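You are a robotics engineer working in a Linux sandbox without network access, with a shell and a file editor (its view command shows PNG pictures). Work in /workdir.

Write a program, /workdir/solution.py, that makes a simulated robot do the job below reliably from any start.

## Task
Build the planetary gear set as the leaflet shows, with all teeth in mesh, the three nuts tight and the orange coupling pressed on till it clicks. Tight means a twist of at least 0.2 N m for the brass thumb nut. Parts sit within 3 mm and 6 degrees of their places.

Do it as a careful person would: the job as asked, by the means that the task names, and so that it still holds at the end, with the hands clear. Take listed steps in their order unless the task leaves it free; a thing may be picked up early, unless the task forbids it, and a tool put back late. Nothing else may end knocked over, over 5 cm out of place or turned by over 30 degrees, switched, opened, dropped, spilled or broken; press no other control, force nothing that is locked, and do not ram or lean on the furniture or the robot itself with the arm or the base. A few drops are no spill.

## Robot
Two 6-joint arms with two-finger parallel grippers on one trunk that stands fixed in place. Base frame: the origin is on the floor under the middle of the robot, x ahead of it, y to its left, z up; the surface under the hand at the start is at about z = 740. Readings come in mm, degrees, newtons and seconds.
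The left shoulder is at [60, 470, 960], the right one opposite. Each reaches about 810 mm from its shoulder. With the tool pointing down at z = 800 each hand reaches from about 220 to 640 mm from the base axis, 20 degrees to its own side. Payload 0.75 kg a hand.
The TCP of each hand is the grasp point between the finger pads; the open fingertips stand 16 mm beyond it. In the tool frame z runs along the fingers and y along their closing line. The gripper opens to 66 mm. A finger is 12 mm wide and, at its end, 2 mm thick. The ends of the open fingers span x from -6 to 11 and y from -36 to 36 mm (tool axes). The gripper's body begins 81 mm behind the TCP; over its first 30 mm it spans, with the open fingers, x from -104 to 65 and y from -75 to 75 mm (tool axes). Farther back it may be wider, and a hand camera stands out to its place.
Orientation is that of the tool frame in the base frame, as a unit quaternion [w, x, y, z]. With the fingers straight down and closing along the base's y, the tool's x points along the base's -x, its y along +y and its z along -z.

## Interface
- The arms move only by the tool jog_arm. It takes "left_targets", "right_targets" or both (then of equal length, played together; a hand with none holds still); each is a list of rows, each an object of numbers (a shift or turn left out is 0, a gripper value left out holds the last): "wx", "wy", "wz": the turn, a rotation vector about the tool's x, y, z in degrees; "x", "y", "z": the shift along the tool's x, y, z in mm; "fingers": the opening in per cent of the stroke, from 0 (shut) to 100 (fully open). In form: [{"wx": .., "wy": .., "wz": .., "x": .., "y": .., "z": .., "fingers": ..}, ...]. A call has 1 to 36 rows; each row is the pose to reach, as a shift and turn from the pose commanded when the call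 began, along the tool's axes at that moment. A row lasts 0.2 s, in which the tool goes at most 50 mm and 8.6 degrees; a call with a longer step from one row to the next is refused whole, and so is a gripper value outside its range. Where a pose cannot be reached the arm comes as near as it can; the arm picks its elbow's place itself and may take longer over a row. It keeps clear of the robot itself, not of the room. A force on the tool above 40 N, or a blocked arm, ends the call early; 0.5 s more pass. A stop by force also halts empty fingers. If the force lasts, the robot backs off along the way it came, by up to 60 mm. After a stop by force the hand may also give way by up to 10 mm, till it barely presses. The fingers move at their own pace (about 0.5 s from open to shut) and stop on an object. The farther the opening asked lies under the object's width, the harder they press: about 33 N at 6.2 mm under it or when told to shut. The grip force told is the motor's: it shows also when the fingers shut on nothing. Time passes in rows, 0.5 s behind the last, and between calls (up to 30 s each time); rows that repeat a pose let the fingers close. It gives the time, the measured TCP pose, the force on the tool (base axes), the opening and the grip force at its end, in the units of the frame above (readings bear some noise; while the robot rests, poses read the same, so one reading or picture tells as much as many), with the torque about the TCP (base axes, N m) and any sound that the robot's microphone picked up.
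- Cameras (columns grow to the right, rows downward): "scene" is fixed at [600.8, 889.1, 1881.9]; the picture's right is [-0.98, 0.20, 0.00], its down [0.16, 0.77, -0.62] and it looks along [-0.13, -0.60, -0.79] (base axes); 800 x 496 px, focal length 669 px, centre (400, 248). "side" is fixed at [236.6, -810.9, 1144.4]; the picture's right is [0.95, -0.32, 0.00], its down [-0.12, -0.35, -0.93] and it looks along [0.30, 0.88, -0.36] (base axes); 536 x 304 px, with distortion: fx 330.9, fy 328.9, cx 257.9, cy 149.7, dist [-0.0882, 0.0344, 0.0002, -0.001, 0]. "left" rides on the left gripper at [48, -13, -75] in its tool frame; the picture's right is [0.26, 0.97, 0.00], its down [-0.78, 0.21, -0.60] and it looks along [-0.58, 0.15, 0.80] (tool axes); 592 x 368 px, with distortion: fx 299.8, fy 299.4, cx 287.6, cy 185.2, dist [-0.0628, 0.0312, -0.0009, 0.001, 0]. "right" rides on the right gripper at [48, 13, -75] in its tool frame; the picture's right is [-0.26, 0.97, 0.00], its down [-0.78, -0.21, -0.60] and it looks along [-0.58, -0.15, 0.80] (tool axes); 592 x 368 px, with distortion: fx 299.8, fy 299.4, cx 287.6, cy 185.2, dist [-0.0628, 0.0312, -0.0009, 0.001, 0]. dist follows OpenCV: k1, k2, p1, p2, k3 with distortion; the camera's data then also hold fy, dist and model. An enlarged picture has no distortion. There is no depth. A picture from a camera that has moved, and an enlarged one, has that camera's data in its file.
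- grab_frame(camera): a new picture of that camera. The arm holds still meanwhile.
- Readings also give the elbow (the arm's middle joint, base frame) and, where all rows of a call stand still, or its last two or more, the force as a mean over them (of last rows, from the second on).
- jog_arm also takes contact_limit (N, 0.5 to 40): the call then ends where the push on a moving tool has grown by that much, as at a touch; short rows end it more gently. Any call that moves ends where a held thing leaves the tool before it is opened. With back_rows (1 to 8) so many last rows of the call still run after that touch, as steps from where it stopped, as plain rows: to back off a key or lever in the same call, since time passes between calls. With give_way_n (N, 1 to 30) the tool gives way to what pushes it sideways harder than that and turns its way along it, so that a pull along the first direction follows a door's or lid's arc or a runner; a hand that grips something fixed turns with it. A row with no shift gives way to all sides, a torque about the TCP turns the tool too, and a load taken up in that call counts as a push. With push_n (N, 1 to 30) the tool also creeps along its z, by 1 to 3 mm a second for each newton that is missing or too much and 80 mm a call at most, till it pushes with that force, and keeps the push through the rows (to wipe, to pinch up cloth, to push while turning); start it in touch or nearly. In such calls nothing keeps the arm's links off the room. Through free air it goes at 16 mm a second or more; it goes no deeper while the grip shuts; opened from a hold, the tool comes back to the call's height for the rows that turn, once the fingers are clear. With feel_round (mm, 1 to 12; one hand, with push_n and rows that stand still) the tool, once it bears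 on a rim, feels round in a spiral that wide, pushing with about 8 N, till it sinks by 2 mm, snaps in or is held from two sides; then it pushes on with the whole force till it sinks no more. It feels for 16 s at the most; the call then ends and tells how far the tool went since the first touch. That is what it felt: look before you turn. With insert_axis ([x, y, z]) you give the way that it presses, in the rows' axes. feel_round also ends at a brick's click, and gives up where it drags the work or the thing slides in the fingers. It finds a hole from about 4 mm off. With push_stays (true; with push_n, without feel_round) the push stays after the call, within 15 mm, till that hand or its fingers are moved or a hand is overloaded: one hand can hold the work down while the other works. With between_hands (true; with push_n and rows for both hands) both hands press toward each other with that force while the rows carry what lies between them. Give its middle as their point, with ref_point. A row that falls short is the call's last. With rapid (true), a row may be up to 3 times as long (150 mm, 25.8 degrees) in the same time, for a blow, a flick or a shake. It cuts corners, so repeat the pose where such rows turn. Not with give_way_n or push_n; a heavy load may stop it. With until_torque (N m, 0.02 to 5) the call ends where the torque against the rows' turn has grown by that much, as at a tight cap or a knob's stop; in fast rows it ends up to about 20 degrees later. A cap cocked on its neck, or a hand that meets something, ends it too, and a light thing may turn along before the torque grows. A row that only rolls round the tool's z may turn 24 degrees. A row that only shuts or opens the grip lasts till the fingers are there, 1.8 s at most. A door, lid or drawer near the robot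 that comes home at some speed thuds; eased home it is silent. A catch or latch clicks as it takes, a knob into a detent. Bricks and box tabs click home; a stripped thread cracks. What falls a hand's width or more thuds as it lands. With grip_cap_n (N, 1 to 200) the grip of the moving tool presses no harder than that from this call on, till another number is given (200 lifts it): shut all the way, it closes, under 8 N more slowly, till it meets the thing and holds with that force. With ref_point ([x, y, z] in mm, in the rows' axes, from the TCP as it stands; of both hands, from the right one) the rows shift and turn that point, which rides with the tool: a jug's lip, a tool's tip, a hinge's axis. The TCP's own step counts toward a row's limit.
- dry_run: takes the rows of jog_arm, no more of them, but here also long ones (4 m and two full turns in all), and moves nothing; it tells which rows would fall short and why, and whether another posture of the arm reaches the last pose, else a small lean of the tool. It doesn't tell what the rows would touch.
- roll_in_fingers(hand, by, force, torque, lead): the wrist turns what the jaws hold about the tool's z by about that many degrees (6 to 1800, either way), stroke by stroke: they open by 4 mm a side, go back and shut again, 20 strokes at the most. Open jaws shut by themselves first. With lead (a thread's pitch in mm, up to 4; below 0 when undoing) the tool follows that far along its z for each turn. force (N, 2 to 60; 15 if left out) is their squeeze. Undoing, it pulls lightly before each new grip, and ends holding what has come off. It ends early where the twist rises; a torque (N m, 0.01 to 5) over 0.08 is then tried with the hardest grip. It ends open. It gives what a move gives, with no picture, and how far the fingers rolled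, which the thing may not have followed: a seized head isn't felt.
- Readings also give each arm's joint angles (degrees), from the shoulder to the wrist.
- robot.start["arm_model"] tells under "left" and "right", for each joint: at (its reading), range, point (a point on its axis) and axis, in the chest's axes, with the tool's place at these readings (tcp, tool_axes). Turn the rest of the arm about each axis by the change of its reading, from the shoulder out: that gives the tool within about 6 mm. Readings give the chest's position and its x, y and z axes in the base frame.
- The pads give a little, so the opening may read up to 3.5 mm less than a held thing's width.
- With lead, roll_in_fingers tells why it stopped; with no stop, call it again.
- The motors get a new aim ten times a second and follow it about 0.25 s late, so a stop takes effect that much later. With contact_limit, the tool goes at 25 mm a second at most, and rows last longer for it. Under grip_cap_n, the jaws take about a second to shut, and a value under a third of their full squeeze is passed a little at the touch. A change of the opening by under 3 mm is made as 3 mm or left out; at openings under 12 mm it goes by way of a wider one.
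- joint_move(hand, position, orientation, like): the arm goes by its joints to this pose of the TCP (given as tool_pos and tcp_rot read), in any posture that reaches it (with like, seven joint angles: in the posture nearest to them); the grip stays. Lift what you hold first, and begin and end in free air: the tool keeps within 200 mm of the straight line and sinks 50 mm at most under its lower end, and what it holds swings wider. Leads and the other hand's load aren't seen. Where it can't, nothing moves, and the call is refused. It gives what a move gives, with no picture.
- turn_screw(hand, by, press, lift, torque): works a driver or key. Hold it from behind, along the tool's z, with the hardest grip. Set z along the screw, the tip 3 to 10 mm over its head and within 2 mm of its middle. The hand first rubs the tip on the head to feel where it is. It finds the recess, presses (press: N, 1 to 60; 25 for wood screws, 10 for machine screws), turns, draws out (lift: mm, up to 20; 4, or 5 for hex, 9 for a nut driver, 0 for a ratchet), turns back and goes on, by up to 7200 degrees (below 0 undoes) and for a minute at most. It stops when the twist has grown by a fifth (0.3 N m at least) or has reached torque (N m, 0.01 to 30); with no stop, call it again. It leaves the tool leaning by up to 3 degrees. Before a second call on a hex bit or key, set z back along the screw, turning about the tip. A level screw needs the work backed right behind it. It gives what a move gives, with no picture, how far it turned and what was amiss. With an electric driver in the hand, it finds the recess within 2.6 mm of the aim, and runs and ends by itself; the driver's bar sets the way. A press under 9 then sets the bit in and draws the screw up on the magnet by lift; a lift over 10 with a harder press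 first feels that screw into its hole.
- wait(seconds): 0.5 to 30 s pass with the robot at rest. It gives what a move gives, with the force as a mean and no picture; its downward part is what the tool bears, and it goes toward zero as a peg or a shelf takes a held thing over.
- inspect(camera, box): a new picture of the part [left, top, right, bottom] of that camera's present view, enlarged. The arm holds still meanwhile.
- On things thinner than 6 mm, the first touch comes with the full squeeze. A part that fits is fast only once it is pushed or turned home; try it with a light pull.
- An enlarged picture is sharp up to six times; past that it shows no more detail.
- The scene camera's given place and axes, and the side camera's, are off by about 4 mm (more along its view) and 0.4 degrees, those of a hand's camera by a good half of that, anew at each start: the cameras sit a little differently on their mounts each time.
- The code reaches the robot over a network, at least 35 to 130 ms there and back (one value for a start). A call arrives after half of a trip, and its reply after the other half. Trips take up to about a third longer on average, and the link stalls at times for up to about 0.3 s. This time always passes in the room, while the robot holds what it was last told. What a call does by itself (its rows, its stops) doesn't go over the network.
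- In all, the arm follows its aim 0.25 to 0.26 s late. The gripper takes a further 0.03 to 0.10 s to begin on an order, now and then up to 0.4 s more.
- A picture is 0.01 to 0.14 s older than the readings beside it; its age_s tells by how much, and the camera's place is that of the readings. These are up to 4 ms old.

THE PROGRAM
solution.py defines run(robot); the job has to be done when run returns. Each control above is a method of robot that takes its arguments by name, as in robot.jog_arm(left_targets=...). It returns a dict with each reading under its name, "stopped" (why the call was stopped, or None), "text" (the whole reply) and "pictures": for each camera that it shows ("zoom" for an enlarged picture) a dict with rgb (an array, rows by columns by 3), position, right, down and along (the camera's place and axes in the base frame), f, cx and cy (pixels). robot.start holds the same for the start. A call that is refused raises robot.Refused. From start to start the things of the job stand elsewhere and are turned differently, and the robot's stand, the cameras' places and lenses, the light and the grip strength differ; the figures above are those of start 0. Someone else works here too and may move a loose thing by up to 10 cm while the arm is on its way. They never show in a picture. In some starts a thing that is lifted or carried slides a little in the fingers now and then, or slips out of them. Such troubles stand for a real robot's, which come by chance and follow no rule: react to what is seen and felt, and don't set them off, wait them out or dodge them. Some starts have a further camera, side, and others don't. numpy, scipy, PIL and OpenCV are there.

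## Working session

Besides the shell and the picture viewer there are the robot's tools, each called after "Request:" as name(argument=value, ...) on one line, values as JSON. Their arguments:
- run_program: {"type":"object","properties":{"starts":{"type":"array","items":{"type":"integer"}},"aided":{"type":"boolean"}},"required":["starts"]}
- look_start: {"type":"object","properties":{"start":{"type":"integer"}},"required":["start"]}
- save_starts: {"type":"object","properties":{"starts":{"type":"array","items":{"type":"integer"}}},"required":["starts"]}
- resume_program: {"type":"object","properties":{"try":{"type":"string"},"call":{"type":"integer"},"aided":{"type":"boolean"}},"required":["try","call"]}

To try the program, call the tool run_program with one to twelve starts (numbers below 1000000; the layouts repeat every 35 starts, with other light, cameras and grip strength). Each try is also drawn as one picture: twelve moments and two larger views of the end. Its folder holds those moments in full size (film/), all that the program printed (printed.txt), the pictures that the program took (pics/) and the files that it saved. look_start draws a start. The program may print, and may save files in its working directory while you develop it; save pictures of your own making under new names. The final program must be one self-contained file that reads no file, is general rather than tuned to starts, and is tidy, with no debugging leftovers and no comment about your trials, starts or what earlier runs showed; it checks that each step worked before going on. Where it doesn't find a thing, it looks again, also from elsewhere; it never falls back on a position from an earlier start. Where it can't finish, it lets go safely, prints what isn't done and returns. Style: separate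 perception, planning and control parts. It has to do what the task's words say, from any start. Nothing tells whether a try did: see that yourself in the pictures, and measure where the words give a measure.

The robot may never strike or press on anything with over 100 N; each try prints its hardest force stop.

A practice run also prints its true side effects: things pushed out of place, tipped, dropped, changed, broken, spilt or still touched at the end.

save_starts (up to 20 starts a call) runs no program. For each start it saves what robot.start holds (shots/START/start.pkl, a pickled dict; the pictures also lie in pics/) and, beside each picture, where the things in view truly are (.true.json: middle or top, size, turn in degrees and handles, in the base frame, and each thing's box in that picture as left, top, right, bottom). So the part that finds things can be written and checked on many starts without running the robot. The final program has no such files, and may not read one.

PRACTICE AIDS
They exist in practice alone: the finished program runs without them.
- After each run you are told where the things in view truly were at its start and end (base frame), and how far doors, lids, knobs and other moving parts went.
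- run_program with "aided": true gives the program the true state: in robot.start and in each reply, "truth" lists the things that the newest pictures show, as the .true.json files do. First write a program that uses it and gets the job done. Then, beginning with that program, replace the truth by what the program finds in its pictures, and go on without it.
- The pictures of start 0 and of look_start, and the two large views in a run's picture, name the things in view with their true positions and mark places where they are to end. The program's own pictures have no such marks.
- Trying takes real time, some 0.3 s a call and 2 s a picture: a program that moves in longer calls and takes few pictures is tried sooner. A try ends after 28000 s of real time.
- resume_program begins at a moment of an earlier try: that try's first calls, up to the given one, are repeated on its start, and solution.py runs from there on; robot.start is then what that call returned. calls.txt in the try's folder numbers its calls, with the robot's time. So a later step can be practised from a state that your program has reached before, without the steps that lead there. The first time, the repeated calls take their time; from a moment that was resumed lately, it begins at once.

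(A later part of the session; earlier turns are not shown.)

```bash
cd /workdir; cp -r src /tmp/src_051; cat > dev/wrap.py <<'EOF'
import sys, io, tokenize, ast, glob
W=120
def cands(src):
    toks=list(tokenize.generate_tokens(io.StringIO(src).readline)); st=[]; out={}
    for i,t in enumerate(toks):
        if t.type==tokenize.OP and t.string in '([{': st.append(t.end[1])
        elif t.type==tokenize.OP and t.string in ')]}': st.pop()
        elif st:
            if t.string==',' and toks[i+1].start[0]==t.start[0] and toks[i+1].type!=tokenize.NL: out.setdefault(t.start[0],[]).append((t.end[1],len(st),st[-1],1.0))
            elif t.string in ('for','if','and','or') and toks[i-1].end[0]==t.start[0]: out.setdefault(t.start[0],[]).append((t.start[1],len(st),st[-1],0.0 if t.string=='for' else 0.5))
            elif t.string in ('+',) and toks[i-1].end[0]==t.start[0]: out.setdefault(t.start[0],[]).append((t.start[1],len(st),st[-1],2.0))
    return out
for f in sorted(glob.glob('/workdir/src/*.py')):
    src=open(f).read(); L=src.split('\n'); C=cands(src); new=[]
    for n,l in enumerate(L,1):
        if len(l)<=W or '  # ' in l and len(l.split('  # ')[0].rstrip())<=W: 
            if len(l)>W: print('HAND',f[13:-3],n,l)
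            new.append(l); continue
        ok=[(d*1.6+p+abs(c-100)/60,c,col) for c,d,col,p in C.get(n,[]) if len(l[:c].rstrip())<=W and col+len(l[c:].strip())<=W and d<=2 and col<60]
        if not ok: print('HAND',f[13:-3],n,l); new.append(l); continue
        _,c,col=min(ok); new+= [l[:c].rstrip(),' '*col+l[c:].strip()]; print(new[-2]); print(new[-1])
    out='\n'.join(new); assert ast.dump(ast.parse(out))==ast.dump(ast.parse(src))
    if len(sys.argv)>1: open(f,'w').write(out)
EOF
python dev/wrap.py
```

```text
        return within_limits(joints) and within_limits(joints
                                                       + self.zeros) and trunk_gap(chain(self.side, joints)[0]) > 0
HAND b_kinematics 101         """The pose itself, or one tipped down till the wrist is bent this far: a straight wrist would have to flip over."""
        flats = [(x, y, high) for x0, x1, y0, y1, high in self.slabs for x in np.linspace(x0 + 5, x1 - 5, 12)
                 for y in (y0 + 5, y1 - 5)]
                + [np.array(list(itertools.product((x0, x1), (y0, y1), (0, high))), float)
                   for x0, x1, y0, y1, high in self.slabs])
        self.corners = np.array([(x, y, z) for z, x0, x1, y0, y1 in sections for x in (x0, x1) for y in (y0, y1)],
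                                float)
        return np.where(rate <= -1e-9, crossing,
                        0).max(1, initial=0) < np.where(rate > -1e-9, crossing, 1).min(1, initial=1)
HAND d_parts 5 BLOCK_HOLES = {(-87.5, 0, 4): 5.4, (-53.5, 0, 4): 5.4, (-19.5, 0, 4): 5.4, (50.3, 0, 4): 10.4}       # their floors and radii
    shape.arc(46, 53.9, count=60).arcs((46, 30.1), (21.4, 34.7), (25.7, 35.8),
                                       count=24).solid(25.7, 30, 35.8, bore=21.6)
    return Shape().arcs((3.55, 33), (5, 30.8), (5, 1.5),
                        count=24).post(5, 3, 29, count=10).solid(5, 1.5, 30.8).solid(3.55, 0, 33)
    shape = Shape().arcs((3.1, 70.9), (4.7, 68.6), (6.4, 59.8), (7.4, 58.4), (8.5, 20.8),
                         count=20).arc(12.4, 15.1, count=40)
    def __init__(self, name, shape, grip=None, seat=0.0, catches=(), period=0, teeth=0, count=1,
                 weight=0.8, hue=(-0.13, 0.25)):
        self.radius, self.height = float(np.linalg.norm(shape.crown[:, :2],
                                                        axis=1).max()), float(shape.crown[:, 2].max())
        self.whole_shape, self.rests = underside.include(self.shape,
                                                         pose()), [about_y(tilt) @ about_z(60) for tilt in tilts]
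SMALL_BEARING = Kind('small bearing', bearing_shape(7.5, 17.5, 11, (10.55, 14.65)), (35, 5.3), 99.2,
                     (28, 17), hue=(0.55, 0.03))
HAND d_parts 166 RIDGES = (11.0, 13.4, 14.4, 15.4), 15.15            # radii on a gear's hub and along its teeth's flat ridges; their height
        slope = np.mean(cv2.Sobel(self.tone, -1, 1, 0, scale=0.125) ** 2
                        + cv2.Sobel(self.tone, -1, 0, 1, scale=0.125) ** 2, axis=2)
HAND e_fit 126         seen = (np.abs(self.pixels(points) - self.size / 2) < self.size).all(1) & ((points - eye) @ self.camera[:3, 2] > 10)
HAND e_fit 214         """Finds a long steel part that lies near a spot. Its outline mirrors the table, so it is told by its grey body."""
HAND e_fit 215         grey = (self.hue[..., 1] > 0.08) & (depth_in(self.hue[..., 0] > -0.4) > 1.5 * self.scale(spot)) & ~self.covered(others, 1.5)
        grey = cv2.GaussianBlur(np.where(self.view_depth > 0, grey, 0.5).astype(np.float32), (0, 0),
                                0.8 * self.scale(spot))
        score, angle, spot = max((best_of(angle + extra, spot, 3, 0.5) for extra in range(-8, 9, 2)),
                                 key=lambda match: match[0])
        return Fit(kind.resting(about_z(angle) @ rest, spot), 2.5 * float(score) - 1.6, len(kind.shape.points),
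                   np.zeros((6, 6)))
            self.places = [place @ upright([x, y, 0], yaw)
                           for place, (x, y, yaw) in zip(self.places, step[36:].reshape(-1, 3))]
HAND g_find 30     explained = picture.covered(blocks, 5.0) & ~on_block | picture.covered([thing for thing in known if thing not in blocks], 5.0)
HAND g_find 51     """The housing, whose shape takes in what is mounted, in a picture whose camera's place may be off by centimetres and degrees."""
    return max((settle(fit.pose @ pose(about_z(angle))) for angle in ((0, 120, 240) if len(turns) > 20 else (0,))),
               key=merit_of)
HAND g_find 61     """A flat part that has fallen near a spot and lies on something else, with its lowest edge near one of the levels."""
HAND g_find 65         possible = 0 < z < 140 and (math.hypot(x, y) > 30 or z > kind.seat - 3)       # else it is the housing's own outline
HAND g_find 81     """The kinds of thing that a patch may be, by its size; one that runs out of the picture must be large and still sought."""
    return [kind
            for kind in kinds if 0.2 * kind.radius ** 2 < patch.area < 14 * kind.radius * (kind.radius + kind.height)]
    fallen = [kind for kind in kinds if (kind.rests or kind in FLAT) and kind in bench.fallen
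              and kind in bench.missing()]
        round_it = wide.covered([thing],
                                12.0) & ~near & ~wide.covered(bench.things, 3.0) & ~wide.floor & (wide.view_depth > 0)
HAND g_find 106         if near[patch.mask].mean() > 0.3 and wide.odd[body].mean() > 0.45 and wide.odd[round_it].sum() <= 0.6 * round_it.sum():
    CELLS = np.stack(np.meshgrid(np.arange(150, 880, CELL), np.arange(-720, 740, CELL), TABLE, indexing='ij'),
                     -1)[:, :, 0]
HAND h_bench 12         self.fallen = set()                         # the kinds of which a part has gone missing, and so may have toppled
HAND h_bench 48         """Takes in a thing that was found. It replaces what was thought to stand in its place, but not what was seen beside it."""
        return [kind for kind in LEAFLET + [PARTS_BLOCK]
                if sum(thing.kind is kind for thing in self.things) < kind.count]
        return max([TABLE] + [floor[2] for floor, radius in self.holes()
                              if np.linalg.norm((point - floor)[:2]) < radius + 2])
HAND h_bench 101         """The turn at which a gear's teeth mesh as the carrier stands; the ring gear has a tooth in line with each stud."""
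            spots = [(apply(pin.pose, [0, 0, pin.kind.height]), pin)
                     for pin in self.mounted(PIN if kind is BUSH else BUSH)]
        return picture.refine(self.shape_of(group, lead), start, looseness(spread), hiders,
                              reaches=(2.5, 1.5, 0.8, 0.5, 0.3))
HAND h_bench 163         """Fits the carrier with what rides on it; it turns at a touch, so other turns are tried if its last one fits badly."""
            fits.append(picture.refine(kind.shape, start, looseness((5, 5, 0.5, 0.15, 0.15, 5)),
                                       hiders, flat, (2, 1.2, 0.8, 0.5, 0.3, 0.3)))
            on_block = any(thing.kind is PARTS_BLOCK and thing.gap_to(start[:3, 3]) < kind.radius
                           for thing in self.things)
                fit = picture.refine(kind.shape, start, looseness(spread), hiders, flat,
                                     (4, 3, 2, 1.5, 1.2, 0.8, 0.5, 0.3, 0.3))
            return picture.match_steel(kind, rests[0], spot, reach, turns,
                                       [thing for thing in self.things if thing is not but])
                fits.append(picture.refine(kind.whole_shape, start, loose, hiders,
                                           reaches=(2.5, 1.8, 1.2, 0.8, 0.5, 0.3, 0.3)))
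            return self.fit_toppled(picture, thing.kind, [thing.pose[:3, :3]], thing.bounds.mean(0),
                                    14, (-12, -6, 0, 6, 12), thing)
        return self.fit_standing(picture, thing.kind, thing.pose, 14, (-6, -3, 0, 3, 6)
                                 if thing.kind.period else (0,), thing)
HAND h_bench 226         pinch, hiders = picture.tool @ pose(position=Gripper.PINCH), self.hiders(thing, near=(picture.tool @ hold)[:3, 3])
        slips = [(0, 0, 0), (0, 0, 6), (0, 0, -6), (-3, 0, 0), (3, 0, 0), (0, 0, 12), (0, 0, -12),
                 *itertools.product((-3, 3), (0,), (8, -8))]
HAND i_plan 23     """A pose of the tool, as near to the wish as the arm allows, from which its camera sees a point over the fingertips."""
HAND i_plan 26         rotation = about_z(heading + swing * share) @ about_x(bank * share) @ about_y(-lean - more) @ DOWN @ about_z(roll * share)
        points = np.vstack([points,
                            apply(placed, crown[np.linalg.norm(crown[:, :2], axis=1) > held + 1 + 4 * thing.toppled])])
        if lean / 8 >= best.cost or max(reach_of(arm.side, thing.position),
                                        min(reach_of(arm.side, goal[:3, 3]) for goal in goals)) > 810:
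HAND i_plan 115             coarseness = mounting * (max(0.0, reach_of(arm.side, goal[:3, 3]) - 575) / 25) ** 2    # of an arm that is stretched far
                options = [(take,
                            ahead + wrap(take.heading + yaw_of(goal) - yaw_of(thing.pose) - ahead, kind.period) + extra)
                    cost += grasp_cost(arm.model, kind, goal, take._replace(heading=heading), rise,
                                       6, obstacles, kind.weight)
    ground = np.vstack([landing,
                        swept[swept[:, 2] < TABLE + 25 + max([other.kind.height for other in blockers], default=0)]])
HAND i_plan 176     """The best way to bring a part to a spot from which the builder mounts it well; the movable parts may have to make way."""
            crowding = sum(price_of([other]) * (np.linalg.norm(spots - other.position, axis=1) < other.kind.radius
                                                + thing.kind.radius + 15)
            crowding = handover_cost(np.minimum(gaps,
                                                gaps_to(bench.housing.crown, handovers))) * (thing.kind is not RING)
            return (stretch(arm.side, thing.kind, spots)
                    + np.minimum(stretch(builder.side, thing.kind, spots), EXTRA_MOVE)
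HAND i_plan 224     """A free place on the table, and its cost, for the part in an arm's fingers; it is to rest there tilted like this."""
            total += min(grasp_cost(model, kind, placed, Grasp(0.0, bearing_of(-placed[:3, 2]), 47, 0),
                                    20, 20, obstacles, kind.weight), 20)
        for take, way in itertools.product(grasps(arm.model, thing, lean, obstacles, thing.kind.weight)[:2],
                                           (1, -1, 0)):
HAND i_plan 251             if abs(lean - swing) < 55 and tilt_of(rotation) < tilt + 1 and cost < min((plan.cost for plan in plans), default=math.inf):
    far = [(Gripper(thing.kind.grip[0] + 12), ways_to_take(arms, bench, thing))
           for thing in bench.loose() if thing.kind is not RING
            blockers = [other for other in bench.things if other is not thing
                        and gaps_to(ground, other.crown).min() < 4]
                plans.append(Plan(cost + price_of(blockers), 'rake', arm, thing, take._replace(side=hole),
                                  goal, blockers, ground))
HAND i_plan 358     """The next step toward mounting one of these like parts; each way round is weighed only if the simpler ones are awkward."""
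        plan = cheapest([plan, straight and with_blockers(straight, movable),
                         plan_relay(arms, builder, bench, thing, movable)])
HAND i_plan 395     """The pose itself, or one as much nearer to the shoulder, farther from the trunk or tipped down as the arm needs."""
    count = math.ceil(max(np.max(np.abs(last - first) / [4, 4, 5, 5, 5, 6]),
                          np.linalg.norm(arrive[:3, 3] - leave[:3, 3]) / 28)) + 1
    up, *level = (within_reach(model, shifted(tool, UP * max(0.0, floor - tool[2, 3])), weight)
                  for tool in [start] + level)
        stopped = self.follow(between(self.tool, within_reach(self.model, over), 8),
                              opening=opening) or self.glide(tool, 8)
        thing.pose = pose(aligning(thing.pose[:3, 2], goal[:3, 2]) @ thing.pose[:3, :3],
                          [*thing.position[:2], goal[2, 3]])
        start, end = (grasp_pose(TOP_HOLE, placed, heading, lean)
                      for placed in (thing.pose @ pose(position=[*hole, 0]), move.goal))
HAND k_hand 237                 self.stopped(self.follow(between(self.tool, self.over(goal, np.clip(offset[2] - 1, height - 1.5, height + 2)), 1.5, 0.7)))
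HAND k_hand 359         """Turns the nut slowly with a firm grip, and in small steps once it resists; tells whether it has come tight."""
HAND k_hand 366                     if most > 0.15 and step == 9 or most > NUT_TORQUE + 0.06 or most > max(NUT_TORQUE, self.twist + 0.08):
HAND k_hand 410                     seen = goal if thing.kind in (LARGE_BEARING, RING, COVER) else fit.pose        # these have next to no play
HAND k_hand 418         """Measures how the planets' teeth stand. One on whose teeth the ring gear would land no longer counts as mounted."""
HAND k_hand 445         """Grips a part that does not sit right in the housing and lifts it clear of what it caught on; gives its place."""
    CALIBRATION_VIEWS = [(260, 20, 35, 30, 0), (260, 10, -35, -30, 0), (230, 0, 0, 50, -15),
                         (230, 0, 0, -50, 15), (250, 35, 0, 0, 0)]
                spots = [picture.on_level(picture.pixels(patch.spot), TABLE + 25)
                         for patch in green_patches(picture)[:3]]
                fits = [fit_housing(picture, self.bench.assembly_shape(), upright([*spot[:2], TABLE]), 55)
                        for spot in spots]
HAND l_job 56         What known things hide is looked at as often as patience tells. The survey ends when all of the sought kinds are found.
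        views = [(view, table.would_search(wide, view @ hand.model.mount) & share)
                 for view in survey_views(hand.model, distance)]
                fit = fit_leaning(self.builder.look(ball(middle, 170), 0.0), kind, bench.housing,
                                  middle, 140, (8, 35, 60, 90))
            {'mount': plan.arm.mount, 'carry': plan.arm.carry, 'drag': self.drag,
             'rake': plan.arm.rake}[plan.action](plan)
```

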